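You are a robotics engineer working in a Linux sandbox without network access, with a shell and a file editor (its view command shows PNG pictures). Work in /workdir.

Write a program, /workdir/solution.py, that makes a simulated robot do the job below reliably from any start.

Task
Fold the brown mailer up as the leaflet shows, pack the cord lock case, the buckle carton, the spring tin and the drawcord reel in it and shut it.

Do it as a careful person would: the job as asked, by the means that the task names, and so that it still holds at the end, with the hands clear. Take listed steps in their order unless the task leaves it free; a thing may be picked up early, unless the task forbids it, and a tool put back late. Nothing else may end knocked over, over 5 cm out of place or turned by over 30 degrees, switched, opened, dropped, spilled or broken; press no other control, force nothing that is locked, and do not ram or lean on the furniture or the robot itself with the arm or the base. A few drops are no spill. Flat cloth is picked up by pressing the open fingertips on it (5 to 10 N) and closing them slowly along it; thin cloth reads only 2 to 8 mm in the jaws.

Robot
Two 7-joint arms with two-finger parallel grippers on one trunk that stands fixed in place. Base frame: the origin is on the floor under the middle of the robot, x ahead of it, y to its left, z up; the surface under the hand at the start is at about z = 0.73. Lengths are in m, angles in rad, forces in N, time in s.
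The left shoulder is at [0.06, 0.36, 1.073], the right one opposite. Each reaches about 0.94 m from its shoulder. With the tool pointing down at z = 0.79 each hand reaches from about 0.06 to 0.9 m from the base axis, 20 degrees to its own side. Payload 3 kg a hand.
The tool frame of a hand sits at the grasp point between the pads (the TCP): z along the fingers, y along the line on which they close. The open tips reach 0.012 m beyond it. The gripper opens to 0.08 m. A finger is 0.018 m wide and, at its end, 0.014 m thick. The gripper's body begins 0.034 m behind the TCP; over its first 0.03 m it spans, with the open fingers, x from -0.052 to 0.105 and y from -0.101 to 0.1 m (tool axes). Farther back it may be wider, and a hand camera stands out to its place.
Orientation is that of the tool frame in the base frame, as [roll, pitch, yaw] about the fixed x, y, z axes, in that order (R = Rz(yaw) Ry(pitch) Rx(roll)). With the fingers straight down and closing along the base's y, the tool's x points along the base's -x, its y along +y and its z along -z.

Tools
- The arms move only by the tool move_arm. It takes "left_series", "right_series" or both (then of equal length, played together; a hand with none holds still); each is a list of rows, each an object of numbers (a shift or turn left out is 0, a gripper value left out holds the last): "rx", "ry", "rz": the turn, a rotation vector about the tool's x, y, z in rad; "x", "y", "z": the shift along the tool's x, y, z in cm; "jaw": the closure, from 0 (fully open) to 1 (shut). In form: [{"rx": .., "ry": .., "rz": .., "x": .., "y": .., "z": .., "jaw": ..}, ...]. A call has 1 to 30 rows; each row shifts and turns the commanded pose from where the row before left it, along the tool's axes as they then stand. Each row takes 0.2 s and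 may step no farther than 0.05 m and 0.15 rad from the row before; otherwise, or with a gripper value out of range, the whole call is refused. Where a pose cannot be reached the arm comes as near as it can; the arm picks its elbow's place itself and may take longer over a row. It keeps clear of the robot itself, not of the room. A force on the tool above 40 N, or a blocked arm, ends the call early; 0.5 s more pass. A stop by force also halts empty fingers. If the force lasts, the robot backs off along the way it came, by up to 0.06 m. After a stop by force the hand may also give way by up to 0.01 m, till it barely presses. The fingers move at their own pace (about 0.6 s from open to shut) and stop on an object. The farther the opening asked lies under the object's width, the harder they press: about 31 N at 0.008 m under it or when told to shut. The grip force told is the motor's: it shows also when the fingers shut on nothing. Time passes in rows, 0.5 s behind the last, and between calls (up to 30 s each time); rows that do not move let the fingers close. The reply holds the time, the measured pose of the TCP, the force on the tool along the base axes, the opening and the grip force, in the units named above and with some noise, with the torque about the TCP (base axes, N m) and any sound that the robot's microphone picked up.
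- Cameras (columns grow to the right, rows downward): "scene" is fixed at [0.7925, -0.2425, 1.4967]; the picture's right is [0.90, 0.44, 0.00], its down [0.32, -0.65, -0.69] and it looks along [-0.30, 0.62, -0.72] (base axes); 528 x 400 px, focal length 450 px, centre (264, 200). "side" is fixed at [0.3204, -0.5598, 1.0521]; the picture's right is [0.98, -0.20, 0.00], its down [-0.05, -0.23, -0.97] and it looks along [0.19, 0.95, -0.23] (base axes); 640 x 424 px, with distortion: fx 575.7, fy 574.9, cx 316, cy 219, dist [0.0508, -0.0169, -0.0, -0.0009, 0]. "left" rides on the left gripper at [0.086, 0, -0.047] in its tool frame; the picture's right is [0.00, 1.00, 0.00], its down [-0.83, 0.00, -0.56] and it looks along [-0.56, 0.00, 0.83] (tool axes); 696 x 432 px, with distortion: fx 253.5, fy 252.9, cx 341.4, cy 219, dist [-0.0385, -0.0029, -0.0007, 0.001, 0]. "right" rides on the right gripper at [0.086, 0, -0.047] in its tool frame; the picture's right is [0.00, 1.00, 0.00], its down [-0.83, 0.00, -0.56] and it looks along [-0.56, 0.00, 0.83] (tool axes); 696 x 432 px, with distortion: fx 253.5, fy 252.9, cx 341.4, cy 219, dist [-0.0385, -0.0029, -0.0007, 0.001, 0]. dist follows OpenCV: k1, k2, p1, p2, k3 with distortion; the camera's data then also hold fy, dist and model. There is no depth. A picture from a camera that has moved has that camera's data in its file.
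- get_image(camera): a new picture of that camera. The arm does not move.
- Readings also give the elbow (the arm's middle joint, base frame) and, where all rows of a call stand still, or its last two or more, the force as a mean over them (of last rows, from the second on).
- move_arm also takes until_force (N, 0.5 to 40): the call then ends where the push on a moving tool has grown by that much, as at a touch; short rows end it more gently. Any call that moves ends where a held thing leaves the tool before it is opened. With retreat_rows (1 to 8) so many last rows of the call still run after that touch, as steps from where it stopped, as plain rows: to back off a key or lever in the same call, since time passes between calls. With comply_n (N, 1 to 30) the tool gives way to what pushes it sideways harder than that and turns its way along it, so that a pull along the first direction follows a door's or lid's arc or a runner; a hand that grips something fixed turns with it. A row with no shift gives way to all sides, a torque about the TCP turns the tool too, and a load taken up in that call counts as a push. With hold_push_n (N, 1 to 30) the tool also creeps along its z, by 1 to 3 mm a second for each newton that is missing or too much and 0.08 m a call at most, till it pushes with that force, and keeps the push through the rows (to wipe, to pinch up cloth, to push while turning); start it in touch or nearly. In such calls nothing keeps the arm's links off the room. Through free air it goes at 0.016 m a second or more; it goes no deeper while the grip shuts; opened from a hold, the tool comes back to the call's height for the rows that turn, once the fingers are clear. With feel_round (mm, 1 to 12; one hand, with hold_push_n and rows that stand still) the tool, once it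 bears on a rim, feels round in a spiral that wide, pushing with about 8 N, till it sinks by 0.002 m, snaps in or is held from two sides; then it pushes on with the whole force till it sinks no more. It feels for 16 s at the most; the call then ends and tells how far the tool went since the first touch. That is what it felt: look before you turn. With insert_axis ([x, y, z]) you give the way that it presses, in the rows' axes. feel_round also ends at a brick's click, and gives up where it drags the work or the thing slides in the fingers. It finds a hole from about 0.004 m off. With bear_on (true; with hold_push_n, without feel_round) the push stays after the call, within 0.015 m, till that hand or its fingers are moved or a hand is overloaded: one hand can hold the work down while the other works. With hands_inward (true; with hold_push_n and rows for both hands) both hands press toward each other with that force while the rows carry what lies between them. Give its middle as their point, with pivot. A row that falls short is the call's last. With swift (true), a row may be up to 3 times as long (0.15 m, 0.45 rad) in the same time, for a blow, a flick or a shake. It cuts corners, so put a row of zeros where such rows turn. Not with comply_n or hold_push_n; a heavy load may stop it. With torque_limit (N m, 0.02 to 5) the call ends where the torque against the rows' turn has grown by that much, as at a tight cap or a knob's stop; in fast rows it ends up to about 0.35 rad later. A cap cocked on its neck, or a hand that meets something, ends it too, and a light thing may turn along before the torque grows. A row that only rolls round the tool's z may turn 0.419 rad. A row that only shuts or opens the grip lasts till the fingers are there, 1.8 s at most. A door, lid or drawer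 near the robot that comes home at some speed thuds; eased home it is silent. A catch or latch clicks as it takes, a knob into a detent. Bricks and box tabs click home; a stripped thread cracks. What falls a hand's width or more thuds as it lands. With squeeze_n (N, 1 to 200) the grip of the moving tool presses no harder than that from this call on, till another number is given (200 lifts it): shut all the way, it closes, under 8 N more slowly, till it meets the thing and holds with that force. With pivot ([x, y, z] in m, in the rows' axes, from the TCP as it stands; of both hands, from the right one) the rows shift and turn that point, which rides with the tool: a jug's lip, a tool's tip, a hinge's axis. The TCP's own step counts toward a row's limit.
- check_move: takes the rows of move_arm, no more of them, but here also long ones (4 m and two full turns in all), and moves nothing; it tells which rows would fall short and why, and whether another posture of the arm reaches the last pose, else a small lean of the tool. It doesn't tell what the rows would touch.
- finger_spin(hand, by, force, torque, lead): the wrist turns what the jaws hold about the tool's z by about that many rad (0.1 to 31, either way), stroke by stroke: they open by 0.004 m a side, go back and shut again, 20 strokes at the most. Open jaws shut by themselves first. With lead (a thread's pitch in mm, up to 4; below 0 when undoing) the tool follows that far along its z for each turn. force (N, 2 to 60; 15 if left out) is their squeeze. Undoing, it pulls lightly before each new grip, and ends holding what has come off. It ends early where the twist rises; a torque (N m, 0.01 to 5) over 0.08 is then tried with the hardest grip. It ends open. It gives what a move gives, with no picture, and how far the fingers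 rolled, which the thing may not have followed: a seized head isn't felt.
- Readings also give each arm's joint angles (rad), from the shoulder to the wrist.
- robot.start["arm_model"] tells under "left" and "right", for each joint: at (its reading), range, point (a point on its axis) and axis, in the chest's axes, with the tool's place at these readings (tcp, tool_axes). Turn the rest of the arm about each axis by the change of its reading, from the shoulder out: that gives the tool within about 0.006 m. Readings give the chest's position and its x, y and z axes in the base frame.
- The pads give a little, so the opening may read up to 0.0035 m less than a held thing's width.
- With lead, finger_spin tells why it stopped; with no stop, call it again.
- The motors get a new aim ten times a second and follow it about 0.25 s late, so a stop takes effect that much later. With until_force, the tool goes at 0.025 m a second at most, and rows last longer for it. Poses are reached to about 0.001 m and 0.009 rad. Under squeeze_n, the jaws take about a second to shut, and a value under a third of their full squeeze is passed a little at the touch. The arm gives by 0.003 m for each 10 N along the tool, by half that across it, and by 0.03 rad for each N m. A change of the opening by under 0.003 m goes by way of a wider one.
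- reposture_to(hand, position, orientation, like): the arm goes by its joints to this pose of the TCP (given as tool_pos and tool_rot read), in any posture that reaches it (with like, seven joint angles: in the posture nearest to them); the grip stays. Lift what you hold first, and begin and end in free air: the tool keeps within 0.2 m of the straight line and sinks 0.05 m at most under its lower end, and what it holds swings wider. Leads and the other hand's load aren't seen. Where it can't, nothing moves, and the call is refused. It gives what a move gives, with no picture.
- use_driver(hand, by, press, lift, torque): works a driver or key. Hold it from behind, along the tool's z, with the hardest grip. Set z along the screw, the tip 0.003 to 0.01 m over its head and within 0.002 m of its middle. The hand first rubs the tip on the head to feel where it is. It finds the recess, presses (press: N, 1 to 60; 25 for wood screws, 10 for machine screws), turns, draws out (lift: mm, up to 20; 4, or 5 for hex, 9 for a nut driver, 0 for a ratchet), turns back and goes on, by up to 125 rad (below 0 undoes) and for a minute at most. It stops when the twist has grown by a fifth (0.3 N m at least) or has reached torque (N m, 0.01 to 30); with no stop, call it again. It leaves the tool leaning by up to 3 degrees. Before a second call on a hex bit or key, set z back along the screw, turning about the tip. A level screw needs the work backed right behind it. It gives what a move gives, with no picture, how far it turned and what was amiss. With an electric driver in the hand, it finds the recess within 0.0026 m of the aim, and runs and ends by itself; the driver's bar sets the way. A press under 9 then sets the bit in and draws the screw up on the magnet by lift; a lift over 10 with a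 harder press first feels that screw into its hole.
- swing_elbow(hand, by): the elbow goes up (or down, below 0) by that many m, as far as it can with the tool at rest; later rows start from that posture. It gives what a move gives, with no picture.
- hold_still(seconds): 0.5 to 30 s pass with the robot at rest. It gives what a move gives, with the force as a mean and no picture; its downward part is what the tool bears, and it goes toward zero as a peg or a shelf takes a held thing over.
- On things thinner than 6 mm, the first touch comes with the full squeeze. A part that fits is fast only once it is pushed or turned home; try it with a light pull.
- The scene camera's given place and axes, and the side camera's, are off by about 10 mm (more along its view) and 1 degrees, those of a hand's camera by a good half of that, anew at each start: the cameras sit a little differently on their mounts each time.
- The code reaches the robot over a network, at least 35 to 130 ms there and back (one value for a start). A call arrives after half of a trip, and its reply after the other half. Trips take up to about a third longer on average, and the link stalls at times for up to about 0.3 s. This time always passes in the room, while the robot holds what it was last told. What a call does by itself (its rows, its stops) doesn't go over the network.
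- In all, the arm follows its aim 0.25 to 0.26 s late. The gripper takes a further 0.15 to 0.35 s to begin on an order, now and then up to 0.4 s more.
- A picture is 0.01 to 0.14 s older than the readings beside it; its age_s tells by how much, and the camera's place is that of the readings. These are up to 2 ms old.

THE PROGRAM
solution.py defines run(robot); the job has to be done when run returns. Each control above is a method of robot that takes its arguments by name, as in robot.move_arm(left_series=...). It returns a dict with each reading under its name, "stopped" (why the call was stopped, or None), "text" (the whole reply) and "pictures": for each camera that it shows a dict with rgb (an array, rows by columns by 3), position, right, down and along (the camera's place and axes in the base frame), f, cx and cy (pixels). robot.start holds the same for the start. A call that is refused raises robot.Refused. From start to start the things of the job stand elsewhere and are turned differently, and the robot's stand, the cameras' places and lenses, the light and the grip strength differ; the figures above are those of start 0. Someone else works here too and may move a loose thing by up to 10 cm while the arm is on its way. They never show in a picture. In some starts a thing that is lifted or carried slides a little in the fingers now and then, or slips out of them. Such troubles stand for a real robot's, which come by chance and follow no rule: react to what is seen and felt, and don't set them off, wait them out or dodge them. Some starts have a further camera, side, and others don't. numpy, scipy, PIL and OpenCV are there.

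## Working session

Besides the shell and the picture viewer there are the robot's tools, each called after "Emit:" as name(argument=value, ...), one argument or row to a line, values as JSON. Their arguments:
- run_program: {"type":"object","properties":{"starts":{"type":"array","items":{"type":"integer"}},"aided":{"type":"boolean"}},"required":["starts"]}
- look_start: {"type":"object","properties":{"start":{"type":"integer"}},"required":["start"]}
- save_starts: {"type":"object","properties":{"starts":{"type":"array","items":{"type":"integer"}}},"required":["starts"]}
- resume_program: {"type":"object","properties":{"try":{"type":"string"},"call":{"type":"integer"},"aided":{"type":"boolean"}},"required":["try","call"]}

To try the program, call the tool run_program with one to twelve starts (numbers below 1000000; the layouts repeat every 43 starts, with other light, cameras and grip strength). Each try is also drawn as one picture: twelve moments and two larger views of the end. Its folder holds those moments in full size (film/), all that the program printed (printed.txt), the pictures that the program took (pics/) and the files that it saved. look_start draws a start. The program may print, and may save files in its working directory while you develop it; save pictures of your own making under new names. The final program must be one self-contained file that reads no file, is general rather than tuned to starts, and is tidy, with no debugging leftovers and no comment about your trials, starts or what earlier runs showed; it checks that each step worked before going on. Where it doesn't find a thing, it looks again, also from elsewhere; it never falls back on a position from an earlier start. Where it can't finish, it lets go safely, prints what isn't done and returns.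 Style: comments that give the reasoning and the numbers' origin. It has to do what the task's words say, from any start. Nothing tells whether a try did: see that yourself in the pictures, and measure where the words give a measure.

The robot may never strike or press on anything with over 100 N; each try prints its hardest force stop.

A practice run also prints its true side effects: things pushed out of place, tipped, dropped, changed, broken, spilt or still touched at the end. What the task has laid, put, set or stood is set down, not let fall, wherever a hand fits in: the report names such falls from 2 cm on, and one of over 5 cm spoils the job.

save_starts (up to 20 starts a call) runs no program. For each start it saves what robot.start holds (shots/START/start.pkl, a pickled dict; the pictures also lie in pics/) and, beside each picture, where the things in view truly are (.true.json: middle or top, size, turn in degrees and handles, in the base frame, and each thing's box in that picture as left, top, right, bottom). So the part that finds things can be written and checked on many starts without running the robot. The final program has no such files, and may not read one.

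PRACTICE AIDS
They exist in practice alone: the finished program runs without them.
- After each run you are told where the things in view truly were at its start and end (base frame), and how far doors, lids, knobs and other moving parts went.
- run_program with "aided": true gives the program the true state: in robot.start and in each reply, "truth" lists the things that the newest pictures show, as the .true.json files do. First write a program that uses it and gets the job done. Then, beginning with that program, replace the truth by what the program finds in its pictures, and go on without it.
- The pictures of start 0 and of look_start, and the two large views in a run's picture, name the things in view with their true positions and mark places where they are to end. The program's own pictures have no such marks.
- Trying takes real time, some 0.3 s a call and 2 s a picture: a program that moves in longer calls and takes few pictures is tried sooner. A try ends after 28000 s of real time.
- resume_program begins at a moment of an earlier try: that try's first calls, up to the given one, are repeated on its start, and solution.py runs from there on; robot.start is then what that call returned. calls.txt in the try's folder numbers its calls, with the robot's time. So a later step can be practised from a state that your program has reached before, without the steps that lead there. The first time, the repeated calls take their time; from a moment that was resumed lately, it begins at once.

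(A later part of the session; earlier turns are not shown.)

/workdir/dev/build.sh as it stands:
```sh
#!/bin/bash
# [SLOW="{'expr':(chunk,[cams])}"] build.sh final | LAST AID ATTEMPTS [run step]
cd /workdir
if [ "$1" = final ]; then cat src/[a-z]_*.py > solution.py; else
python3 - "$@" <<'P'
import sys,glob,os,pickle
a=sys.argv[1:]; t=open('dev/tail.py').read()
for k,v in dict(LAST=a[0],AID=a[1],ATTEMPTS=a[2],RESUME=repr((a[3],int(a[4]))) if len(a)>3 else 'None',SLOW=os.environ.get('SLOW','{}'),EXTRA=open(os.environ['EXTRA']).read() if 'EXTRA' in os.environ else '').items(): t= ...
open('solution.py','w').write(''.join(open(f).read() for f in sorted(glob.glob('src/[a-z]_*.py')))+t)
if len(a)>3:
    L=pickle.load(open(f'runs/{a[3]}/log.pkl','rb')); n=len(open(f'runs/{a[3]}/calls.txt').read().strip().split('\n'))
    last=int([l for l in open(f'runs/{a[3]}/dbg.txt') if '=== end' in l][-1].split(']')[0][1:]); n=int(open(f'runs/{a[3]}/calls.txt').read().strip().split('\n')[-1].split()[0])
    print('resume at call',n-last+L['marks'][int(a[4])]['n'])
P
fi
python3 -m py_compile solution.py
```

```bash
cd /workdir; cat src/f_items.py
```

```text
# ---------------------------------------------------------------- handling the items
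# The left hand does this, since the items lie on its side. A grasp is given in the item's
# frame (x along its length) as the tool's axes and the width that the jaws will read.

GRASP_HEIGHT = 11 + TIP  # the fingertips reach halfway down an item
CARRY_HEIGHT = 45 + TIP  # it is carried 12 mm above the others, so that it has not far to fall


def grasp_pose(item, grasp, height):
    """A leaning hand aims its fingertips at the item, not its TCP."""
    R = rot(Z, item['yaw']) @ grasp[0]
    return vec(item['x'] - 18 * R[0, 2], item['y'] - 18 * R[1, 2], TABLE + height), R


def at_item(bot, item, grasp, height):
    """The waypoint, in the left hand's frame of work, that has this grasp over the item."""
    return bot.to_frame('left', grasp_pose(item, grasp, height))


def reach_of(name):
    length, width, _ = ITEMS[name]
    return length / 2 if is_round(name) else np.hypot(length, width) / 2


def outline_of(name, item):
    length, width, _ = ITEMS[name]
    angles = np.arange(0, 360, 15)
    ring = np.column_stack([cos(angles), sin(angles), 0 * angles])
    ring = ring if is_round(name) else ring / np.abs(ring).max(1, keepdims=True)
    return (ring * vec(length, width, 0) / 2) @ rot(Z, item['yaw']).T + vec(item['x'], item['y'], TABLE + 20)


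def surroundings(bot, name):
    """Points on the other items and on the mailer."""
    return np.vstack([outline_of(other, place) for other, place in bot.items.items() if other != name]
                     + [in_room(EDGE_POINTS, bot.state)])


def grasp_margin(bot, name, grasp):
    """How much room the hand has on its way down to this grasp: from the wall, the leaflet, the mailer, the other
    items and the end of its reach (the wrist, 215 mm behind the TCP, gets 790 mm from the shoulder)."""
    p, R = grasp_pose(bot.items[name], grasp, GRASP_HEIGHT)
    body = some(hand_balls(p + np.outer((0, 35, 70, 105), Z), R[None]), 0, FINGERS)
    around = surroundings(bot, name)
    margin = min(bot.room.clearance(body).min(), gap(body, (around, vec(0))).min(),
                 765 - np.hypot(*(p - 215 * R[:, 2] - bot.arm['left'].points[0])[:2]))
    x, y, _ = np.abs((around - p) @ upright(R)).T
    # The fingers stand 8 mm off the item and are 13.5 mm thick; 5 mm from them is as good as 10 from a wall.
    return min(margin, 5 + np.maximum(x - 9, y - grasp[1] / 2 - 21.5).min())


def plain_grasps(name):
    """Upright, across the length: the way the item goes into the mailer."""
    return [(down(rot(Z, turn) @ Y), ITEMS[name][0]) for turn in range(0, 360, 30 if is_round(name) else 180)]


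def awkward_grasps(name):
    """Also across the width, askew (the jaws turn the item straight) and leaning."""
    length, width, _ = ITEMS[name]
    turns = range(0, 360, 15) if is_round(name) else [t + d for t in range(0, 360, 90) for d in (0, -15, 15)]
    return [(rot(Z, turn) @ lean(Y, tilt) @ down(Y), length if abs(cos(turn)) > 0.7 else width)
            for turn in turns for tilt in (0, -15, 15, -30, 28)]


def lane_end(room, y):
    """How far ahead the hand can turn round: it sweeps 120 mm, at a height where the leaflet has leant back by 45."""
    return min(740, room.foot(y - vec(0, 130)).min() - 85)


def lay_flat(bot, name, low):
    """An item that has slipped out may have come down on edge. Then the jaws meet it 4 mm above where its top should
    be and square it up, their opening tells which way its faces look, and the fingers push it over."""
    R, height = low[1], ITEMS[name][2]
    over = -unit(R[:, 0] * vec(1, 1, 0))
    # With its middle 10 mm higher than was thought, it would seem that much farther from the camera.
    p = vec(*low[0][:2], height + 4 + np.abs(R[2]) @ (9, 0, TIP)) - 10 * over
    opening = bot.width('left')
    bot.go('left', [(p + 25 * Z, R), (p, R)], step=8, again=0, until_force=15)
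    bot.grip('left', 0, squeeze=7)
    width = bot.width('left')
    bot.grip('left', opening)
    if width < 10:
        bot.go('left', [moved(low, z=20)])
        return
    # It is pushed away from the camera, which has seen its print, or else to the side with more room.
    if width < height + 8:
        over = max((R[:, 1], -R[:, 1]), key=lambda way: np.linalg.norm(
            surroundings(bot, name) - bot.to_base('left', (p + 35 * way, R))[0], axis=1).min())
    del bot.items[name]
    # It falls once it leans by 35 degrees; at this height that takes a push of 25 mm, and it may slide by 10.
    behind, beyond = p - 40 * over + 7 * Z, p + 17 * over + 7 * Z
    bot.go('left', [(p + 30 * Z, R)] + [(behind + 23 * Z, R, 0)] * 4 + [(behind, R), (beyond, R)], step=7, again=0)
    raise Trouble(f'the {name} stood on edge')


def pick(bot, name, grasps, onward):
    """Takes the item with the grasp that suits both it and the way onward(grasp); returns that grasp."""
    def way(grasp):
        item = bot.items[name]
        # The hand comes and goes by the lane between the lid and the wall.
        y = np.clip(item['y'], bot.room.wall - 260, bot.room.wall - 130)
        clear = {**item, 'x': min(item['x'], lane_end(bot.room, y)), 'y': y}
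        return [at_item(bot, place, grasp, z) for place, z in
                ((clear, 150), (item, 130), (item, GRASP_HEIGHT), (item, CARRY_HEIGHT), (clear, CARRY_HEIGHT))] + onward(grasp)

    def effort(grasp):
        return max(0, 15 - grasp_margin(bot, name, grasp)) + 4 * np.linalg.norm(grasp[0][:2, 2])

    def best_grasp():
        """Planning is slow, so it ends after the six roomiest grasps if one of them will do."""
        ranked, costs = sorted(grasps, key=effort)[:30], []
        for grasp in ranked:
            if len(costs) < 6 or min(costs) > effort(grasp) + 30:
                costs.append(effort(grasp) + bot.plan('left', way(grasp))[1])
        return ranked[np.argmin(costs)]

    bot.release('left')
    for _ in range(3):
        grasp = best_grasp()
        bot.clear_for('left', way(grasp))
        bot.swing('left', way(grasp))
        opening = min(80, grasp[1] + 16)
        bot.go('left', [(*w, opening) for w in way(grasp)[:2]])
        # A last look from close by, since someone may have moved it.
        was = bot.items[name]
        if not bot.spot(name, [bot.shot('left')], (was['x'] - 110, was['x'] + 110, was['y'] - 110, was['y'] + 110)):
            del bot.items[name]
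            raise Trouble(f'the {name} is no longer there')
        item = bot.items[name]
        item['yaw'] = was['yaw'] + wrap(2 * (item['yaw'] - was['yaw'])) / 2
        if near(was, item, 15, 15):
            break
    else:
        raise Trouble(f'the {name} does not stay put')
    above, low, *lifted = way(grasp)[1:5]
    bot.go('left', [above, moved(low, z=40)])
    if name in bot.lifted:
        lay_flat(bot, name, low)
    bot.go('left', [low], step=8, again=0, until_force=15)
    bot.grip('left', 0)
    if abs(bot.width('left') - grasp[1]) > 6:
        del bot.items[name]
        raise Trouble(f'the {name} is not in the jaws')
    bot.lifted.add(name)
    bot.go('left', lifted, step=18)
    return grasp


def still_held(bot, name, grasp):
    if abs(bot.width('left') - grasp[1]) > 6:
        raise Trouble(f'the {name} has slipped out')


def swept_by_blank(bot):
    """Level points that the blank passes over on its way to the place of work."""
    if bot.state.get('back', 0) > 40:
        # Once the lid stands, the hand's camera needs room to pass its wing.
        return np.array([(x, bot.place['y'] + 210) for x in range(300, 900, 20)])
    places = carry_places(bot.state, bot.first_place) + carry_places(bot.first_place, bot.place)
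    points = [in_room(EDGE_POINTS, place)[::6, :2] for place in places]
    # The camera of the hand that holds the lid down comes low beside it, and so do the fingers that raise the left flap.
    return np.vstack(points + [vec(bot.first_place['x'] + 165, bot.first_place['y'] + 190)]
                     + [vec(bot.place['x'] + x, bot.place['y'] + y) for x in (-50, -28, -6) for y in (230, 262)])


def badly_placed(bot, name, swept):
    item = bot.items[name]
    return (np.hypot(*(swept - (item['x'], item['y'])).T).min() < reach_of(name) + 8
            or max(grasp_margin(bot, name, grasp) for grasp in plain_grasps(name)) < 8)


def free_spot(bot, name, swept):
    """A place with room all round, where the item can lie with its length ahead."""
    def worth(spot):
        others = [distance(spot, item) for other, item in bot.items.items() if other != name]
        clear = np.hypot(*(swept - (spot['x'], spot['y'])).T).min()
        return min(others + [115, 2 * clear]) - 0.03 * distance(spot, bot.items[name])

    room = bot.room
    return max(({'x': x, 'y': y, 'yaw': 0} for y in np.arange(bot.place['y'] + 200, room.wall - 124, 15)
                for x in np.arange(max(room.edge + 50, 380), lane_end(room, y), 15)), key=worth)


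def shift_item(bot, name, swept):
    """Sets the item down in a free place."""
    spot = free_spot(bot, name, swept)

    def onward(grasp):
        item = bot.items[name]
        ahead = np.degrees(np.arctan2(grasp[0][1, 1], grasp[0][0, 1]))
        askew = wrap(4 * ahead) / 4
        yaw = item['yaw'] + wrap(2 * (-(ahead if is_round(name) else askew) - item['yaw'])) / 2
        return [at_item(bot, {**spot, 'yaw': yaw}, grasp, z) for z in (CARRY_HEIGHT, GRASP_HEIGHT + 1)]

    bot.set_frame('left', ROOM)
    grasp = pick(bot, name, awkward_grasps(name), onward)
    way = onward(grasp)
    bot.go('left', way[:-1], step=35)
    bot.go('left', way[-1:], step=9, again=0)
    still_held(bot, name, grasp)
    bot.grip('left', min(80, grasp[1] + 14))
    bot.items[name] = spot
    bot.lifted.remove(name)
    bot.rise('left')


def find_missing(bot, names):
    for name in names:
        if name not in bot.items:
            bot.search(name)


def make_room(bot):
    """Moves the items that lie where the blank is to go, or where they are hard to grasp."""
    find_missing(bot, ITEMS)
    swept = swept_by_blank(bot)
    for name in ITEMS:
        if badly_placed(bot, name, swept):
            shift_item(bot, name, swept)


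# Two rows, seen from the front wall, filled from the right. The upright lid keeps the hand from the back row,
# so an item for it is set down in the middle and pushed. name: where it is set down, up to which x and y the floor
# is still bare, and the fingers' x, y and opening as they push it.
PACKING = {'spring tin': ((33, -4), (78, 48), [(33, -38, 14), (33, -32, 14), (47, -3, 14)]),
           'cord lock case': ((-22, -6), (22, 48), [(-22, -41, 20), (-22, -3, 20)]),
           'buckle carton': ((23, -23), (78, -1), [(-26, -23, 0), (-5, -23, 0)]),
           'drawcord reel': ((-33, -23), (0, -1), [])}


def fingers(x, y, z, opening=None):
    """Upright in the mailer, closing along its length; z is the fingertips' height."""
    return vec(x, y, z + TIP), down(-Y), opening


def put_in(bot, name, x, y):
    def onward(grasp):
        # Round the lid's left wing, then over the wall (61 mm) in front of the lid.
        p, R = at_item(bot, bot.items[name], grasp, CARRY_HEIGHT)
        return [(vec(-270, np.clip(p[1], -60, 120), p[2]), R), fingers(-270, -22, 45), fingers(-160, -22, 45),
                fingers(-160, -22, 85), fingers(x, -22, 85), fingers(x, y, 66), fingers(x, y, 30), fingers(x, y, 18)]

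    def take():
        bot.set_frame('left', bot.state)
        return pick(bot, name, plain_grasps(name), onward)

    bring(bot, bot.place)
    find_missing(bot, [name])
    grasp = None
    if max(grasp_margin(bot, name, grasp) for grasp in plain_grasps(name)) >= 3:
        with suppress(OutOfReach):
            grasp = take()
    if grasp is None:
        shift_item(bot, name, swept_by_blank(bot))
        grasp = take()
    way = onward(grasp)
    del bot.items[name]
    bot.go('left', way[:-2], step=35)
    # The hand's body clears the walls by 3 mm with the fingertips at 18; the item is then 4 mm above the base.
    bot.go('left', way[-2:], step=9, again=0)
    still_held(bot, name, grasp)
    bot.grip('left', grasp[1] + 6)
    bot.packed.append(name)


def fallen_in(shot, state, bare):
    """The x, y and yaw in the mailer of whatever hides the part of its floor that should be bare, or None."""
    xs, ys = np.arange(-78, bare[0]), np.arange(-46, bare[1])
    grid = np.stack(np.broadcast_arrays(xs[:, None], ys, 24), 2) @ rot(Z, state['yaw']).T + vec(state['x'], state['y'], TABLE)
    patch = np.uint8(sample(shot.brown, shot.pixels(grid)) < 0.5)
    for operation, size in ((cv2.MORPH_CLOSE, 11), (cv2.MORPH_OPEN, 15)):
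        patch = cv2.morphologyEx(patch, operation, np.ones((size, size)), borderValue=0)
    if patch.sum() < 450:  # a third of the smallest item's top
        return None
    (column, row), _, angle = cv2.minAreaRect(cv2.findNonZero(patch))
    return xs[0] + row, ys[0] + column, wrap(-4 * angle) / 4


def draw_into_place(bot, name):
    """If the item has slipped out over the mailer, it may lie in the next one's way or lean on a wall. The
    fingertips bear on its top and draw it to where it belongs; another look tells whether it has followed."""
    goal, bare, _ = PACKING[name]
    for attempt in range(3):
        bot.approach('left', [fingers(-20, -30, bot.high)])
        lying = fallen_in(bot.shot('left'), bot.state, bare)
        if lying is None:
            return
        x, y, yaw = lying
        # The hand's body has to keep off the lid, which lets it turn by 20 degrees.
        yaw = 0 if is_round(name) else np.clip(yaw, -20, 20)
        if attempt and np.hypot(x - goal[0], y - goal[1]) < 7 and abs(yaw) < 8:
            break
        x, y, top = np.clip(x, -62, 62), np.clip(y, -40, -4), 2 * HALF_CARD + ITEMS[name][2]
        way = [(vec(x, y, z + TIP), rot(Z, yaw) @ down(-Y), 6) for z in (90, 50, top)]
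        bot.go('left', way[:2])
        with suppress(Trouble):  # the touch comes sooner if it stands on edge
            bot.go('left', way[2:], step=3, again=0, until_force=6)
        bot.press('left', 6)
        z = bot.pose('left')[0][2] - TIP
        bot.go('left', [fingers(*goal, z), fingers(*goal, z + 6), fingers(goal[0], -22, 90)], step=7, again=0)
    bot.packed.append(name)


def pack(bot, name):
    (x, y), _, pushes = PACKING[name]
    if name not in bot.items and name not in bot.packed:
        draw_into_place(bot, name)
    if name not in bot.packed:
        put_in(bot, name, x, y)
    elif pushes:
        bot.approach('left', [fingers(x, -22, 90)])
    else:
        return
    # The fingertips pass over the item at 32 and push it at 18.
    way = [fingers(x, y, 32)]
    if pushes:
        way += [fingers(*pushes[0][:2], 32, pushes[0][2])] * 3 + [fingers(*p[:2], 18, p[2]) for p in pushes]
    bot.go('left', way, step=12)
    p, R = bot.pose('left')
    bot.go('left', [(p + vec(0, -3, 15), R), (vec(p[0], -22, 90), R), (vec(p[0], -30, bot.high), R)])
    bot.look(['left'])
    to_come = [other for other in PACKING if other not in bot.packed]
    if to_come and fallen_in(bot.shot('left'), bot.state, PACKING[to_come[0]][1]):
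        bot.packed.remove(name)
        raise Trouble(f'the {name} leaves no room for the {to_come[0]}')
```

```bash
cd /workdir; dev/build.sh final; wc solution.py; grep -n "truth\|open(\|pickle\|dbg" solution.py | head; cat src/h_run.py
```

```text
  2303  15139 112732 solution.py


# ---------------------------------------------------------------- the job

STEPS = [('finding the things', survey),
         ('making room', make_room),
         ('raising the front wall', raise_front),
         ('bending the back crease', tip_up_base),
         ('raising the back wall', raise_back),
         ('folding in the left ears', lambda bot: prepare_side(bot, 'left')),
         ('folding in the right ears', lambda bot: prepare_side(bot, 'right')),
         ('rolling in the right wall', roll_right),
         ('rolling in the left wall', roll_left),
         *[(f'packing the {name}', lambda bot, name=name: pack(bot, name)) for name in PACKING],
         ('bending the tuck', bend_tuck),
         ('bending the left wing', lambda bot: bend_wing(bot, 'left')),
         ('bending the right wing', lambda bot: bend_wing(bot, 'right')),
         ('shutting the lid', shut_lid)]
ATTEMPTS = 8


def achieve(bot, name, step):
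    """Tries a step till its checks pass; before each new attempt the hands let go and the mailer is found anew."""
    bot.leeway = 20
    for attempt in range(ATTEMPTS):
        try:
            if attempt and bot.place:
                bot.look_from_both_sides()
            step(bot)
            return True
        except (Trouble, bot.robot.Refused) as trouble:
            print(f'{name}: {trouble}')
            bot.let_go()
            if isinstance(trouble, OutOfReach):
                bot.leeway = 7
    return False


def run(robot):
    bot = Bot(robot)
    for number, (name, step) in enumerate(STEPS):
        if not achieve(bot, name, step):
            print('Not done:', ', '.join(name for name, _ in STEPS[number:]))
            return
    print('The mailer is folded, packed and shut.')
```

Emit:
run_program(
  starts=[239,240,241,242,243,244,245,246,247,248,249,250],
)

```text
start 239: the program ran to its end; ended at 759 s after 387 calls; force stops 0; side effects: none; picture: runs/095_start239/film.png
truly, at the start (base frame, m): brown mailer middle [0.426, 0.024, 0.731], turned -117.0 degrees; cord lock case middle [0.615, 0.202, 0.741], turned -125.0 degrees; brown mailer inside top [0.43, 0.022, 0.733], turned -117.0 degrees; buckle carton middle [0.636, 0.389, 0.74], turned 24.0 degrees; spring tin middle [0.522, 0.327, 0.74], turned 63.0 degrees; drawcord reel middle [0.554, 0.403, 0.74], turned -36.0 degrees; brown mailer back wall middle [0.502, -0.015, 0.731], turned to -0.0 degrees (shut 90.0, open 0.0); brown mailer right back ear middle [0.448, -0.116, 0.731], turned to 0.0 degrees (shut 90.0, open 0.0); brown mailer lid middle [0.575, -0.053, 0.731], turned to -0.0 degrees (shut 90.0, open 0.0); brown mailer right lid wing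 middle [0.528, -0.145, 0.731], turned to 0.0 degrees (shut 90.0, open 0.0); brown mailer right outer wall middle [0.37, -0.085, 0.731], turned to -0.0 degrees (shut 90.0, open 0.0); brown mailer left back ear middle [0.553, 0.087, 0.731], turned to 0.0 degrees (shut 90.0, open 0.0); brown mailer right wall top middle [0.355, -0.114, 0.731], turned to 0.0 degrees (shut 90.0, open 0.0); brown mailer left lid wing middle [0.623, 0.038, 0.731], turned to 0.0 degrees (shut 90.0, open 0.0); brown mailer front wall middle [0.352, 0.062, 0.731], turned to 0.0 degrees (shut 90.0, open 0.0); brown mailer tuck flap middle [0.646, -0.089, 0.731], turned to -0.0 degrees (shut 90.0, open 0.0)
truly, at the end (base frame, m): brown mailer middle [0.484, 0.031, 0.731], turned -91.0 degrees; cord lock case middle [0.514, 0.054, 0.744], turned -91.0 degrees; brown mailer inside top [0.488, 0.031, 0.733], turned -91.0 degrees; buckle carton middle [0.461, -0.008, 0.743], turned 89.0 degrees; spring tin middle [0.511, -0.012, 0.743], turned 104.0 degrees; drawcord reel middle [0.459, 0.066, 0.743], turned 62.0 degrees; brown mailer right wall top middle [0.482, -0.059, 0.789], turned to 93.3 degrees (shut 90.0, open 0.0); brown mailer left wall top middle [0.485, 0.122, 0.79], turned to 87.8 degrees (shut 90.0, open 0.0); brown mailer right lid wing middle [0.488, -0.049, 0.767], turned to 95.4 degrees (shut 90.0, open 0.0); brown mailer right outer wall middle [0.482, -0.062, 0.761], turned to 89.5 degrees (shut 90.0, open 0.0); brown mailer left lid wing middle [0.491, 0.112, 0.767], turned to 94.5 degrees (shut 90.0, open 0.0); brown mailer left outer wall middle [0.486, 0.125, 0.761], turned to 89.5 degrees (shut 90.0, open 0.0); brown mailer right inner wall middle [0.482, -0.055, 0.761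], turned to 86.0 degrees (shut 90.0, open 0.0); brown mailer right back ear middle [0.516, -0.059, 0.761], turned to 89.4 degrees (shut 90.0, open 0.0); brown mailer left inner wall middle [0.485, 0.118, 0.761], turned to 91.5 degrees (shut 90.0, open 0.0); brown mailer right front ear middle [0.451, -0.058, 0.759], turned to 89.5 degrees (shut 90.0, open 0.0)
truly, parts that move: brown mailer back wall turns from 90 (shut) to 0 (open) degrees: -0 at the start, -0 to 91.3 on the way, 85.6 at the end; brown mailer right back ear turns from 90 (shut) to 0 (open) degrees: 0 at the start, 0 to 146.7 on the way, 89.4 at the end; brown mailer lid turns from 90 (shut) to 0 (open) degrees: -0 at the start, -1.2 to 95.3 on the way, 95.3 at the end; brown mailer right lid wing turns from 90 (shut) to 0 (open) degrees: 0 at the start, -2 to 172 on the way, 95.4 at the end; brown mailer right outer wall turns from 90 (shut) to 0 (open) degrees: -0 at the start, -0 to 91.1 on the way, 89.5 at the end; brown mailer left back ear turns from 90 (shut) to 0 (open) degrees: 0 at the start, -0.1 to 145.6 on the way, 89.4 at the end; brown mailer right wall top turns from 90 (shut) to 0 (open) degrees: 0 at the start, -0.5 to 98.2 on the way, 93.3 at the end; brown mailer left lid wing turns from 90 (shut) to 0 (open) degrees: 0 at the start, -1.5 to 172 on the way, 94.5 at the end
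The mailer is folded, packed and shut.

start 240: the program ran to its end; ended at 718 s after 381 calls; force stops 0; side effects: none; picture: runs/095_start240/film.png
truly, at the start (base frame, m): brown mailer middle [0.576, 0.192, 0.731], turned -146.0 degrees; cord lock case middle [0.604, 0.434, 0.741], turned 59.0 degrees; brown mailer inside top [0.579, 0.189, 0.733], turned -146.0 degrees; buckle carton middle [0.492, 0.437, 0.74], turned -101.0 degrees; spring tin middle [0.669, 0.526, 0.74], turned -33.0 degrees; drawcord reel middle [0.418, 0.452, 0.74], turned 98.0 degrees; brown mailer right back ear middle [0.529, 0.059, 0.731], turned to 0.0 degrees (shut 90.0, open 0.0); brown mailer right lid wing middle [0.587, -0.005, 0.731], turned to 0.0 degrees (shut 90.0, open 0.0); brown mailer right outer wall middle [0.475, 0.123, 0.731], turned to -0.0 degrees (shut 90.0, open 0.0); brown mailer right wall top middle [0.449, 0.104, 0.731], turned to 0.0 degrees (shut 90.0, open 0.0); brown mailer right inner wall middle [0.423, 0.086, 0.731], turned to 0.0 degrees (shut 90.0, open 0.0); liner ring middle [0.525, -0.165, 0.75], turned -90.0 degrees; brown mailer lid middle [0.671, 0.054, 0.731], turned to -0.0 degrees (shut 90.0, open 0.0); brown mailer back wall middle [0.624, 0.122, 0.731], turned to -0.0 degrees (shut 90.0, open 0.0); brown mailer tuck flap middle [0.716, -0.011, 0.731], turned to -0.0 degrees (shut 90.0, open 0.0); brown mailer right front ear middle [0.435, 0.196, 0.731], turned to -0.0 degrees (shut 90.0, open 0.0)
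truly, at the end (base frame, m): brown mailer middle [0.478, 0.136, 0.731], turned -89.0 degrees; cord lock case middle [0.506, 0.158, 0.744], turned 91.0 degrees; brown mailer inside top [0.482, 0.136, 0.733], turned -89.0 degrees; buckle carton middle [0.457, 0.095, 0.743], turned -89.0 degrees; spring tin middle [0.505, 0.096, 0.743], turned -53.0 degrees; drawcord reel middle [0.452, 0.168, 0.743], turned -171.0 degrees; brown mailer left wall top middle [0.476, 0.226, 0.79], turned to 88.4 degrees (shut 90.0, open 0.0); brown mailer right wall top middle [0.479, 0.045, 0.79], turned to 81.9 degrees (shut 90.0, open 0.0); brown mailer left lid wing middle [0.481, 0.216, 0.767], turned to 94.9 degrees (shut 90.0, open 0.0); brown mailer left outer wall middle [0.476, 0.229, 0.761], turned to 89.5 degrees (shut 90.0, open 0.0); brown mailer left inner wall middle [0.476, 0.222, 0.761], turned to 90.9 degrees (shut 90.0, open 0.0); brown mailer left back ear middle [0.508, 0.226, 0.761], turned to 89.4 degrees (shut 90.0, open 0.0); brown mailer left front ear middle [0.444, 0.225, 0.759], turned to 89.5 degrees (shut 90.0, open 0.0); brown mailer right lid wing middle [0.484, 0.055, 0.767], turned to 92.8 degrees (shut 90.0, open 0.0); brown mailer right outer wall middle [0.479, 0.042, 0.761], turned to 89.5 degrees (shut 90.0, open 0.0); brown mailer right inner wall middle [0.479, 0.049, 0.762], turned to 97.4 degrees (shut 90.0, open 0.0)
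truly, parts that move: brown mailer right back ear turns from 90 (shut) to 0 (open) degrees: 0 at the start, 0 to 143.3 on the way, 89.5 at the end; brown mailer right lid wing turns from 90 (shut) to 0 (open) degrees: 0 at the start, -1.5 to 172 on the way, 92.8 at the end; brown mailer right outer wall turns from 90 (shut) to 0 (open) degrees: -0 at the start, -0.1 to 93.3 on the way, 89.5 at the end; brown mailer right wall top turns from 90 (shut) to 0 (open) degrees: 0 at the start, -0.4 to 91.1 on the way, 81.9 at the end; brown mailer right inner wall turns from 90 (shut) to 0 (open) degrees: 0 at the start, 0 to 104.8 on the way, 97.4 at the end; brown mailer lid turns from 90 (shut) to 0 (open) degrees: -0 at the start, -0 to 94.9 on the way, 94.9 at the end; brown mailer back wall turns from 90 (shut) to 0 (open) degrees: -0 at the start, -0 to 91.3 on the way, 86.6 at the end; brown mailer tuck flap turns from 90 (shut) to 0 (open) degrees: -0 at the start, -1.1 to 105.3 on the way, 84.2 at the end
packing the cord lock case: stopped in row 3 (left hand): the held thing left the tool; the commanded pose is now the measured one
The mailer is folded, packed and shut.

start 241: the program ran to its end; ended at 749 s after 391 calls; force stops 0; side effects: none; picture: runs/095_start241/film.png
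truly, at the start (base frame, m): brown mailer middle [0.431, 0.149, 0.731], turned -72.0 degrees; cord lock case middle [0.448, 0.435, 0.741], turned -64.0 degrees; brown mailer inside top [0.435, 0.15, 0.733], turned -72.0 degrees; buckle carton middle [0.725, 0.431, 0.74], turned -8.0 degrees; spring tin middle [0.614, 0.424, 0.74], turned -54.0 degrees; drawcord reel middle [0.695, 0.35, 0.74], turned 105.0 degrees; brown mailer right back ear middle [0.546, 0.066, 0.731], turned to 0.0 degrees (shut 90.0, open 0.0); brown mailer right outer wall middle [0.469, 0.033, 0.731], turned to -0.0 degrees (shut 90.0, open 0.0); brown mailer right wall top middle [0.479, 0.002, 0.731], turned to 0.0 degrees (shut 90.0, open 0.0); brown mailer right inner wall middle [0.489, -0.028, 0.731], turned to 0.0 degrees (shut 90.0, open 0.0); brown mailer right lid wing middle [0.623, 0.103, 0.731], turned to 0.0 degrees (shut 90.0, open 0.0); brown mailer right front ear middle [0.387, 0.015, 0.731], turned to -0.0 degrees (shut 90.0, open 0.0); brown mailer back wall middle [0.512, 0.175, 0.731], turned to -0.0 degrees (shut 90.0, open 0.0); brown mailer lid middle [0.59, 0.201, 0.731], turned to -0.0 degrees (shut 90.0, open 0.0); brown mailer front wall middle [0.351, 0.123, 0.731], turned to 0.0 degrees (shut 90.0, open 0.0); brown mailer left inner wall middle [0.373, 0.327, 0.731], turned to 0.0 degrees (shut 90.0, open 0.0)
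truly, at the end (base frame, m): brown mailer middle [0.48, 0.038, 0.731], turned -88.0 degrees; cord lock case middle [0.51, 0.062, 0.744], turned -88.0 degrees; brown mailer inside top [0.484, 0.038, 0.733], turned -88.0 degrees; buckle carton middle [0.459, -0.003, 0.743], turned -88.0 degrees; spring tin middle [0.509, -0.004, 0.743], turned -17.0 degrees; drawcord reel middle [0.453, 0.071, 0.743], turned 107.0 degrees; brown mailer left wall top middle [0.477, 0.129, 0.79], turned to 87.5 degrees (shut 90.0, open 0.0); brown mailer right wall top middle [0.483, -0.052, 0.79], turned to 87.3 degrees (shut 90.0, open 0.0); brown mailer left lid wing middle [0.48, 0.119, 0.767], turned to 93.6 degrees (shut 90.0, open 0.0); brown mailer left outer wall middle [0.477, 0.132, 0.761], turned to 89.5 degrees (shut 90.0, open 0.0); brown mailer left inner wall middle [0.477, 0.125, 0.761], turned to 91.8 degrees (shut 90.0, open 0.0); brown mailer left back ear middle [0.509, 0.129, 0.76], turned to 89.5 degrees (shut 90.0, open 0.0); brown mailer left front ear middle [0.446, 0.127, 0.76], turned to 89.5 degrees (shut 90.0, open 0.0); brown mailer right lid wing middle [0.485, -0.042, 0.767], turned to 92.9 degrees (shut 90.0, open 0.0); brown mailer right outer wall middle [0.483, -0.055, 0.761], turned to 89.5 degrees (shut 90.0, open 0.0); brown mailer right inner wall middle [0.483, -0.048, 0.761], turned to 92.0 degrees (shut 90.0, open 0.0)
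truly, parts that move: brown mailer right back ear turns from 90 (shut) to 0 (open) degrees: 0 at the start, 0 to 145.8 on the way, 89.5 at the end; brown mailer right outer wall turns from 90 (shut) to 0 (open) degrees: -0 at the start, -0.1 to 93.2 on the way, 89.5 at the end; brown mailer right wall top turns from 90 (shut) to 0 (open) degrees: 0 at the start, -0.5 to 98 on the way, 87.3 at the end; brown mailer right inner wall turns from 90 (shut) to 0 (open) degrees: 0 at the start, 0 to 110.6 on the way, 92 at the end; brown mailer right lid wing turns from 90 (shut) to 0 (open) degrees: 0 at the start, -1.5 to 172 on the way, 92.9 at the end; brown mailer right front ear turns from 90 (shut) to 0 (open) degrees: -0 at the start, -0.4 to 96.8 on the way, 89.5 at the end; brown mailer back wall turns from 90 (shut) to 0 (open) degrees: -0 at the start, -0 to 91.3 on the way, 88.6 at the end; brown mailer lid turns from 90 (shut) to 0 (open) degrees: -0 at the start, -1.4 to 93 on the way, 93 at the end
bending the back crease: the front stands at 100 degrees
packing the buckle carton: the buckle carton is not in the jaws
The mailer is folded, packed and shut.

start 242: the program ran to its end; ended at 736 s after 373 calls; force stops 0; side effects: none; picture: runs/095_start242/film.png
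truly, at the start (base frame, m): brown mailer middle [0.461, 0.129, 0.731], turned -147.0 degrees; cord lock case middle [0.576, 0.405, 0.741], turned 103.0 degrees; brown mailer inside top [0.463, 0.125, 0.733], turned -147.0 degrees; buckle carton middle [0.705, 0.43, 0.74], turned -157.0 degrees; spring tin middle [0.438, 0.526, 0.74], turned 109.0 degrees; drawcord reel middle [0.464, 0.341, 0.74], turned 166.0 degrees; brown mailer right outer wall middle [0.358, 0.063, 0.731], turned to -0.0 degrees (shut 90.0, open 0.0); brown mailer right back ear middle [0.41, -0.003, 0.731], turned to 0.0 degrees (shut 90.0, open 0.0); brown mailer right wall top middle [0.331, 0.045, 0.731], turned to 0.0 degrees (shut 90.0, open 0.0); brown mailer back wall middle [0.507, 0.057, 0.731], turned to -0.0 degrees (shut 90.0, open 0.0); brown mailer right inner wall middle [0.304, 0.028, 0.731], turned to 0.0 degrees (shut 90.0, open 0.0); brown mailer right front ear middle [0.32, 0.137, 0.731], turned to -0.0 degrees (shut 90.0, open 0.0); brown mailer right lid wing middle [0.465, -0.069, 0.731], turned to 0.0 degrees (shut 90.0, open 0.0); brown mailer front wall middle [0.416, 0.199, 0.731], turned to 0.0 degrees (shut 90.0, open 0.0); brown mailer lid middle [0.551, -0.013, 0.731], turned to -0.0 degrees (shut 90.0, open 0.0); brown mailer left back ear middle [0.602, 0.12, 0.731], turned to 0.0 degrees (shut 90.0, open 0.0)
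truly, at the end (base frame, m): brown mailer middle [0.473, 0.087, 0.731], turned -88.0 degrees; cord lock case middle [0.501, 0.109, 0.744], turned -88.0 degrees; brown mailer inside top [0.477, 0.087, 0.733], turned -88.0 degrees; buckle carton middle [0.452, 0.046, 0.743], turned -88.0 degrees; spring tin middle [0.502, 0.05, 0.743], turned 28.0 degrees; drawcord reel middle [0.449, 0.117, 0.743], turned 48.0 degrees; brown mailer left wall top middle [0.47, 0.177, 0.789], turned to 93.0 degrees (shut 90.0, open 0.0); brown mailer right wall top middle [0.477, -0.003, 0.789], turned to 92.7 degrees (shut 90.0, open 0.0); brown mailer left lid wing middle [0.475, 0.168, 0.768], turned to 94.4 degrees (shut 90.0, open 0.0); brown mailer left outer wall middle [0.47, 0.181, 0.761], turned to 89.5 degrees (shut 90.0, open 0.0); brown mailer right lid wing middle [0.481, 0.007, 0.768], turned to 92.8 degrees (shut 90.0, open 0.0); brown mailer left inner wall middle [0.47, 0.174, 0.761], turned to 86.2 degrees (shut 90.0, open 0.0); brown mailer left back ear middle [0.503, 0.179, 0.761], turned to 89.5 degrees (shut 90.0, open 0.0); brown mailer right outer wall middle [0.477, -0.006, 0.761], turned to 89.5 degrees (shut 90.0, open 0.0); brown mailer left front ear middle [0.439, 0.176, 0.759], turned to 89.5 degrees (shut 90.0, open 0.0); brown mailer right inner wall middle [0.477, 0.001, 0.761], turned to 86.6 degrees (shut 90.0, open 0.0)
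truly, parts that move: brown mailer right outer wall turns from 90 (shut) to 0 (open) degrees: -0 at the start, -0 to 92.7 on the way, 89.5 at the end; brown mailer right back ear turns from 90 (shut) to 0 (open) degrees: 0 at the start, -0.1 to 145.2 on the way, 89.5 at the end; brown mailer right wall top turns from 90 (shut) to 0 (open) degrees: 0 at the start, -0.5 to 95.8 on the way, 92.7 at the end; brown mailer back wall turns from 90 (shut) to 0 (open) degrees: -0 at the start, -0 to 91.3 on the way, 86.7 at the end; brown mailer right inner wall turns from 90 (shut) to 0 (open) degrees: 0 at the start, 0 to 109.8 on the way, 86.6 at the end; brown mailer right front ear turns from 90 (shut) to 0 (open) degrees: -0 at the start, -0 to 95.8 on the way, 89.5 at the end; brown mailer right lid wing turns from 90 (shut) to 0 (open) degrees: 0 at the start, -2.8 to 172 on the way, 92.8 at the end; brown mailer front wall turns from 90 (shut) to 0 (open) degrees: 0 at the start, 0 to 124.1 on the way, 89.3 at the end
The mailer is folded, packed and shut.

start 243: the program ran to its end; ended at 768 s after 396 calls; force stops 0; side effects: none; picture: runs/095_start243/film.png
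truly, at the start (base frame, m): brown mailer middle [0.497, 0.129, 0.731], turned -98.0 degrees; cord lock case middle [0.805, 0.358, 0.741], turned -27.0 degrees; brown mailer inside top [0.501, 0.129, 0.733], turned -98.0 degrees; buckle carton middle [0.703, 0.344, 0.74], turned 112.0 degrees; spring tin middle [0.662, 0.425, 0.74], turned 115.0 degrees; drawcord reel middle [0.606, 0.29, 0.74], turned -55.0 degrees; brown mailer right back ear middle [0.565, 0.005, 0.731], turned to 0.0 degrees (shut 90.0, open 0.0); brown mailer right wall top middle [0.477, -0.024, 0.731], turned to 0.0 degrees (shut 90.0, open 0.0); brown mailer right outer wall middle [0.481, 0.008, 0.731], turned to -0.0 degrees (shut 90.0, open 0.0); brown mailer right inner wall middle [0.472, -0.056, 0.731], turned to 0.0 degrees (shut 90.0, open 0.0); brown mailer right lid wing middle [0.65, 0.005, 0.731], turned to 0.0 degrees (shut 90.0, open 0.0); brown mailer right front ear middle [0.4, 0.027, 0.731], turned to -0.0 degrees (shut 90.0, open 0.0); brown mailer left front ear middle [0.43, 0.254, 0.731], turned to -0.0 degrees (shut 90.0, open 0.0); brown mailer back wall middle [0.581, 0.118, 0.731], turned to -0.0 degrees (shut 90.0, open 0.0); brown mailer left inner wall middle [0.522, 0.314, 0.731], turned to 0.0 degrees (shut 90.0, open 0.0); brown mailer left wall top middle [0.518, 0.283, 0.731], turned to 0.0 degrees (shut 90.0, open 0.0)
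truly, at the end (base frame, m): brown mailer middle [0.488, 0.029, 0.731], turned -92.0 degrees; cord lock case middle [0.517, 0.051, 0.744], turned 89.0 degrees; brown mailer inside top [0.492, 0.029, 0.733], turned -92.0 degrees; buckle carton middle [0.466, -0.009, 0.743], turned 89.0 degrees; spring tin middle [0.513, -0.016, 0.743], turned 151.0 degrees; drawcord reel middle [0.463, 0.064, 0.743], turned 4.0 degrees; brown mailer right wall top middle [0.485, -0.061, 0.79], turned to 84.4 degrees (shut 90.0, open 0.0); brown mailer left wall top middle [0.49, 0.12, 0.79], turned to 88.1 degrees (shut 90.0, open 0.0); brown mailer right lid wing middle [0.491, -0.052, 0.767], turned to 93.1 degrees (shut 90.0, open 0.0); brown mailer right outer wall middle [0.485, -0.064, 0.761], turned to 89.5 degrees (shut 90.0, open 0.0); brown mailer left lid wing middle [0.496, 0.11, 0.767], turned to 94.0 degrees (shut 90.0, open 0.0); brown mailer left outer wall middle [0.49, 0.123, 0.761], turned to 89.5 degrees (shut 90.0, open 0.0); brown mailer right inner wall middle [0.485, -0.057, 0.762], turned to 94.8 degrees (shut 90.0, open 0.0); brown mailer right back ear middle [0.518, -0.062, 0.761], turned to 89.4 degrees (shut 90.0, open 0.0); brown mailer left inner wall middle [0.49, 0.116, 0.761], turned to 91.2 degrees (shut 90.0, open 0.0); brown mailer left front ear middle [0.459, 0.12, 0.759], turned to 89.5 degrees (shut 90.0, open 0.0)
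truly, parts that move: brown mailer right back ear turns from 90 (shut) to 0 (open) degrees: 0 at the start, -0.2 to 146.1 on the way, 89.4 at the end; brown mailer right wall top turns from 90 (shut) to 0 (open) degrees: 0 at the start, -0.5 to 97.6 on the way, 84.4 at the end; brown mailer right outer wall turns from 90 (shut) to 0 (open) degrees: -0 at the start, -0.2 to 93 on the way, 89.5 at the end; brown mailer right inner wall turns from 90 (shut) to 0 (open) degrees: 0 at the start, 0 to 107.1 on the way, 94.8 at the end; brown mailer right lid wing turns from 90 (shut) to 0 (open) degrees: 0 at the start, -1.5 to 172 on the way, 93.1 at the end; brown mailer right front ear turns from 90 (shut) to 0 (open) degrees: -0 at the start, -0 to 96.3 on the way, 89.5 at the end; brown mailer left front ear turns from 90 (shut) to 0 (open) degrees: -0 at the start, -0 to 118.7 on the way, 89.5 at the end; brown mailer back wall turns from 90 (shut) to 0 (open) degrees: -0 at the start, -0.1 to 91.3 on the way, 85.5 at the end
folding in the right ears: the right outer wall stands at 3 degrees
The mailer is folded, packed and shut.

start 244: the program ran to its end; ended at 783 s after 400 calls; force stops 1, the hardest at 40 N; side effects: none; picture: runs/095_start244/film.png
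truly, at the start (base frame, m): brown mailer middle [0.566, 0.079, 0.731], turned -153.0 degrees; cord lock case middle [0.704, 0.36, 0.741], turned 50.0 degrees; brown mailer inside top [0.568, 0.076, 0.733], turned -153.0 degrees; buckle carton middle [0.577, 0.421, 0.74], turned -59.0 degrees; spring tin middle [0.496, 0.293, 0.74], turned 66.0 degrees; drawcord reel middle [0.411, 0.261, 0.74], turned -16.0 degrees; brown mailer back wall middle [0.605, 0.004, 0.731], turned to -0.0 degrees (shut 90.0, open 0.0); brown mailer lid middle [0.643, -0.069, 0.731], turned to -0.0 degrees (shut 90.0, open 0.0); brown mailer left lid wing middle [0.735, -0.022, 0.731], turned to 0.0 degrees (shut 90.0, open 0.0); brown mailer left back ear middle [0.706, 0.058, 0.731], turned to 0.0 degrees (shut 90.0, open 0.0); brown mailer tuck flap middle [0.68, -0.139, 0.731], turned to -0.0 degrees (shut 90.0, open 0.0); brown mailer left outer wall middle [0.675, 0.136, 0.731], turned to -0.0 degrees (shut 90.0, open 0.0); brown mailer right lid wing middle [0.552, -0.117, 0.731], turned to 0.0 degrees (shut 90.0, open 0.0); brown mailer right back ear middle [0.503, -0.047, 0.731], turned to 0.0 degrees (shut 90.0, open 0.0); brown mailer left wall top middle [0.703, 0.151, 0.731], turned to 0.0 degrees (shut 90.0, open 0.0); brown mailer left inner wall middle [0.732, 0.166, 0.731], turned to 0.0 degrees (shut 90.0, open 0.0)
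truly, at the end (base frame, m): brown mailer middle [0.484, 0.032, 0.732], turned -91.0 degrees; cord lock case middle [0.512, 0.053, 0.744], turned 90.0 degrees; brown mailer inside top [0.488, 0.032, 0.733], turned -91.0 degrees; buckle carton middle [0.464, -0.009, 0.743], turned 89.0 degrees; spring tin middle [0.512, -0.01, 0.743], turned -2.0 degrees; drawcord reel middle [0.461, 0.066, 0.743], turned 73.0 degrees; brown mailer left wall top middle [0.485, 0.122, 0.789], turned to 95.0 degrees (shut 90.0, open 0.0); brown mailer right wall top middle [0.483, -0.058, 0.79], turned to 82.2 degrees (shut 90.0, open 0.0); brown mailer left lid wing middle [0.489, 0.112, 0.768], turned to 95.1 degrees (shut 90.0, open 0.0); brown mailer left outer wall middle [0.485, 0.126, 0.761], turned to 89.6 degrees (shut 90.0, open 0.0); brown mailer right lid wing middle [0.487, -0.048, 0.768], turned to 95.8 degrees (shut 90.0, open 0.0); brown mailer right outer wall middle [0.483, -0.061, 0.761], turned to 89.5 degrees (shut 90.0, open 0.0); brown mailer left inner wall middle [0.485, 0.119, 0.76], turned to 85.3 degrees (shut 90.0, open 0.0); brown mailer left front ear middle [0.454, 0.123, 0.759], turned to 89.5 degrees (shut 90.0, open 0.0); brown mailer right inner wall middle [0.483, -0.054, 0.762], turned to 97.0 degrees (shut 90.0, open 0.0); brown mailer left back ear middle [0.517, 0.122, 0.76], turned to 89.5 degrees (shut 90.0, open 0.0)
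truly, parts that move: brown mailer back wall turns from 90 (shut) to 0 (open) degrees: -0 at the start, -0 to 91.3 on the way, 87.5 at the end; brown mailer lid turns from 90 (shut) to 0 (open) degrees: -0 at the start, -2.3 to 93.3 on the way, 93.3 at the end; brown mailer left lid wing turns from 90 (shut) to 0 (open) degrees: 0 at the start, -1.4 to 172 on the way, 95.1 at the end; brown mailer left back ear turns from 90 (shut) to 0 (open) degrees: 0 at the start, -0.1 to 145.4 on the way, 89.5 at the end; brown mailer tuck flap turns from 90 (shut) to 0 (open) degrees: -0 at the start, -1 to 110.6 on the way, 85.9 at the end; brown mailer left outer wall turns from 90 (shut) to 0 (open) degrees: -0 at the start, -0 to 90.4 on the way, 89.6 at the end; brown mailer right lid wing turns from 90 (shut) to 0 (open) degrees: 0 at the start, -1.4 to 172 on the way, 95.8 at the end; brown mailer right back ear turns from 90 (shut) to 0 (open) degrees: 0 at the start, 0 to 145.8 on the way, 89.5 at the end
The mailer is folded, packed and shut.

start 245: the program ran to its end; ended at 755 s after 406 calls; force stops 2, the hardest at 40 N; side effects: none; picture: runs/095_start245/film.png
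truly, at the start (base frame, m): brown mailer middle [0.456, 0.084, 0.731], turned -53.0 degrees; cord lock case middle [0.478, 0.472, 0.741], turned 26.0 degrees; brown mailer inside top [0.459, 0.086, 0.733], turned -53.0 degrees; buckle carton middle [0.676, 0.452, 0.74], turned -149.0 degrees; spring tin middle [0.458, 0.327, 0.74], turned -102.0 degrees; drawcord reel middle [0.588, 0.461, 0.74], turned 84.0 degrees; brown mailer right outer wall middle [0.529, -0.015, 0.731], turned to -0.0 degrees (shut 90.0, open 0.0); brown mailer right wall top middle [0.548, -0.041, 0.731], turned to 0.0 degrees (shut 90.0, open 0.0); brown mailer right back ear middle [0.591, 0.041, 0.731], turned to 0.0 degrees (shut 90.0, open 0.0); brown mailer right inner wall middle [0.567, -0.066, 0.731], turned to 0.0 degrees (shut 90.0, open 0.0); brown mailer right front ear middle [0.457, -0.058, 0.731], turned to -0.0 degrees (shut 90.0, open 0.0); brown mailer back wall middle [0.524, 0.134, 0.731], turned to -0.0 degrees (shut 90.0, open 0.0); brown mailer right lid wing middle [0.652, 0.101, 0.731], turned to 0.0 degrees (shut 90.0, open 0.0); brown mailer front wall middle [0.388, 0.034, 0.731], turned to 0.0 degrees (shut 90.0, open 0.0); brown mailer lid middle [0.59, 0.183, 0.731], turned to -0.0 degrees (shut 90.0, open 0.0); mailer leaflet middle [0.802, 0.14, 0.863], turned -96.0 degrees
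truly, at the end (base frame, m): brown mailer middle [0.471, 0.084, 0.731], turned -89.0 degrees; cord lock case middle [0.499, 0.109, 0.744], turned 91.0 degrees; brown mailer inside top [0.475, 0.084, 0.733], turned -89.0 degrees; buckle carton middle [0.449, 0.046, 0.743], turned -89.0 degrees; spring tin middle [0.499, 0.043, 0.743], turned -127.0 degrees; drawcord reel middle [0.444, 0.118, 0.743], turned 55.0 degrees; brown mailer left wall top middle [0.469, 0.175, 0.79], turned to 85.5 degrees (shut 90.0, open 0.0); brown mailer right wall top middle [0.472, -0.006, 0.79], turned to 85.6 degrees (shut 90.0, open 0.0); brown mailer left lid wing middle [0.469, 0.165, 0.768], turned to 92.7 degrees (shut 90.0, open 0.0); brown mailer left outer wall middle [0.469, 0.178, 0.761], turned to 89.5 degrees (shut 90.0, open 0.0); brown mailer right lid wing middle [0.472, 0.004, 0.768], turned to 94.2 degrees (shut 90.0, open 0.0); brown mailer right outer wall middle [0.472, -0.009, 0.761], turned to 89.5 degrees (shut 90.0, open 0.0); brown mailer left inner wall middle [0.469, 0.171, 0.762], turned to 93.7 degrees (shut 90.0, open 0.0); brown mailer right inner wall middle [0.472, -0.002, 0.762], turned to 93.7 degrees (shut 90.0, open 0.0); brown mailer left back ear middle [0.5, 0.175, 0.759], turned to 89.5 degrees (shut 90.0, open 0.0); brown mailer left front ear middle [0.438, 0.174, 0.759], turned to 89.5 degrees (shut 90.0, open 0.0)
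truly, parts that move: brown mailer right outer wall turns from 90 (shut) to 0 (open) degrees: -0 at the start, -0 to 92.5 on the way, 89.5 at the end; brown mailer right wall top turns from 90 (shut) to 0 (open) degrees: 0 at the start, -0.5 to 98 on the way, 85.6 at the end; brown mailer right back ear turns from 90 (shut) to 0 (open) degrees: 0 at the start, 0 to 142.9 on the way, 89.5 at the end; brown mailer right inner wall turns from 90 (shut) to 0 (open) degrees: 0 at the start, 0 to 109.2 on the way, 93.7 at the end; brown mailer right front ear turns from 90 (shut) to 0 (open) degrees: -0 at the start, -0.1 to 95.5 on the way, 89.5 at the end; brown mailer back wall turns from 90 (shut) to 0 (open) degrees: -0 at the start, -0 to 91.3 on the way, 91.2 at the end; brown mailer right lid wing turns from 90 (shut) to 0 (open) degrees: 0 at the start, -0.6 to 172 on the way, 94.2 at the end; brown mailer front wall turns from 90 (shut) to 0 (open) degrees: 0 at the start, 0 to 124.8 on the way, 89.2 at the end
raising the front wall: stopped in row 9 (right hand): the force on the tool passed its limit at 40 N (the readings are from after the stop); the commanded pose is now the measured one
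The mailer is folded, packed and shut.

start 246: the program ran to its end; ended at 711 s after 378 calls; force stops 0; side effects: none; picture: runs/095_start246/film.png
truly, at the start (base frame, m): brown mailer middle [0.478, 0.167, 0.731], turned -109.0 degrees; cord lock case middle [0.567, 0.458, 0.741], turned 35.0 degrees; brown mailer inside top [0.482, 0.165, 0.733], turned -109.0 degrees; buckle carton middle [0.443, 0.402, 0.74], turned -32.0 degrees; spring tin middle [0.836, 0.487, 0.74], turned -15.0 degrees; drawcord reel middle [0.682, 0.458, 0.74], turned -93.0 degrees; brown mailer right lid wing middle [0.603, 0.014, 0.731], turned to 0.0 degrees (shut 90.0, open 0.0); brown mailer tuck flap middle [0.711, 0.086, 0.731], turned to -0.0 degrees (shut 90.0, open 0.0); brown mailer lid middle [0.637, 0.112, 0.731], turned to -0.0 degrees (shut 90.0, open 0.0); brown mailer right back ear middle [0.519, 0.031, 0.731], turned to 0.0 degrees (shut 90.0, open 0.0); brown mailer back wall middle [0.558, 0.139, 0.731], turned to -0.0 degrees (shut 90.0, open 0.0); brown mailer left lid wing middle [0.671, 0.209, 0.731], turned to 0.0 degrees (shut 90.0, open 0.0); brown mailer right outer wall middle [0.438, 0.051, 0.731], turned to -0.0 degrees (shut 90.0, open 0.0); brown mailer left back ear middle [0.594, 0.247, 0.731], turned to 0.0 degrees (shut 90.0, open 0.0); brown mailer right wall top middle [0.427, 0.021, 0.731], turned to 0.0 degrees (shut 90.0, open 0.0); brown mailer right inner wall middle [0.417, -0.009, 0.731], turned to 0.0 degrees (shut 90.0, open 0.0)
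truly, at the end (base frame, m): brown mailer middle [0.483, 0.08, 0.731], turned -91.0 degrees; cord lock case middle [0.512, 0.103, 0.744], turned 89.0 degrees; brown mailer inside top [0.487, 0.08, 0.733], turned -91.0 degrees; buckle carton middle [0.46, 0.04, 0.743], turned -90.0 degrees; spring tin middle [0.51, 0.036, 0.743], turned 11.0 degrees; drawcord reel middle [0.459, 0.113, 0.743], turned -94.0 degrees; brown mailer right wall top middle [0.482, -0.01, 0.79], turned to 86.4 degrees (shut 90.0, open 0.0); brown mailer left wall top middle [0.484, 0.17, 0.79], turned to 87.0 degrees (shut 90.0, open 0.0); brown mailer right lid wing middle [0.485, -0.001, 0.768], turned to 92.6 degrees (shut 90.0, open 0.0); brown mailer left lid wing middle [0.486, 0.16, 0.768], turned to 94.8 degrees (shut 90.0, open 0.0); brown mailer right outer wall middle [0.482, -0.013, 0.761], turned to 89.5 degrees (shut 90.0, open 0.0); brown mailer left outer wall middle [0.484, 0.174, 0.761], turned to 89.5 degrees (shut 90.0, open 0.0); brown mailer right inner wall middle [0.482, -0.006, 0.761], turned to 92.9 degrees (shut 90.0, open 0.0); brown mailer left inner wall middle [0.484, 0.167, 0.761], turned to 92.2 degrees (shut 90.0, open 0.0); brown mailer left front ear middle [0.452, 0.171, 0.759], turned to 89.5 degrees (shut 90.0, open 0.0); brown mailer right back ear middle [0.514, -0.01, 0.76], turned to 89.5 degrees (shut 90.0, open 0.0)
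truly, parts that move: brown mailer right lid wing turns from 90 (shut) to 0 (open) degrees: 0 at the start, -0.4 to 172 on the way, 92.6 at the end; brown mailer tuck flap turns from 90 (shut) to 0 (open) degrees: -0 at the start, -1.8 to 109.6 on the way, 86.9 at the end; brown mailer lid turns from 90 (shut) to 0 (open) degrees: -0 at the start, -1.1 to 92.3 on the way, 92.3 at the end; brown mailer right back ear turns from 90 (shut) to 0 (open) degrees: 0 at the start, 0 to 145.4 on the way, 89.5 at the end; brown mailer back wall turns from 90 (shut) to 0 (open) degrees: -0 at the start, -0 to 91.3 on the way, 88.2 at the end; brown mailer left lid wing turns from 90 (shut) to 0 (open) degrees: 0 at the start, -2.5 to 172 on the way, 94.8 at the end; brown mailer right outer wall turns from 90 (shut) to 0 (open) degrees: -0 at the start, -0.1 to 93.7 on the way, 89.5 at the end; brown mailer left back ear turns from 90 (shut) to 0 (open) degrees: 0 at the start, -0.1 to 146.4 on the way, 89.5 at the end
The mailer is folded, packed and shut.

start 247: the program ran to its end; ended at 745 s after 394 calls; force stops 0; side effects: none; picture: runs/095_start247/film.png
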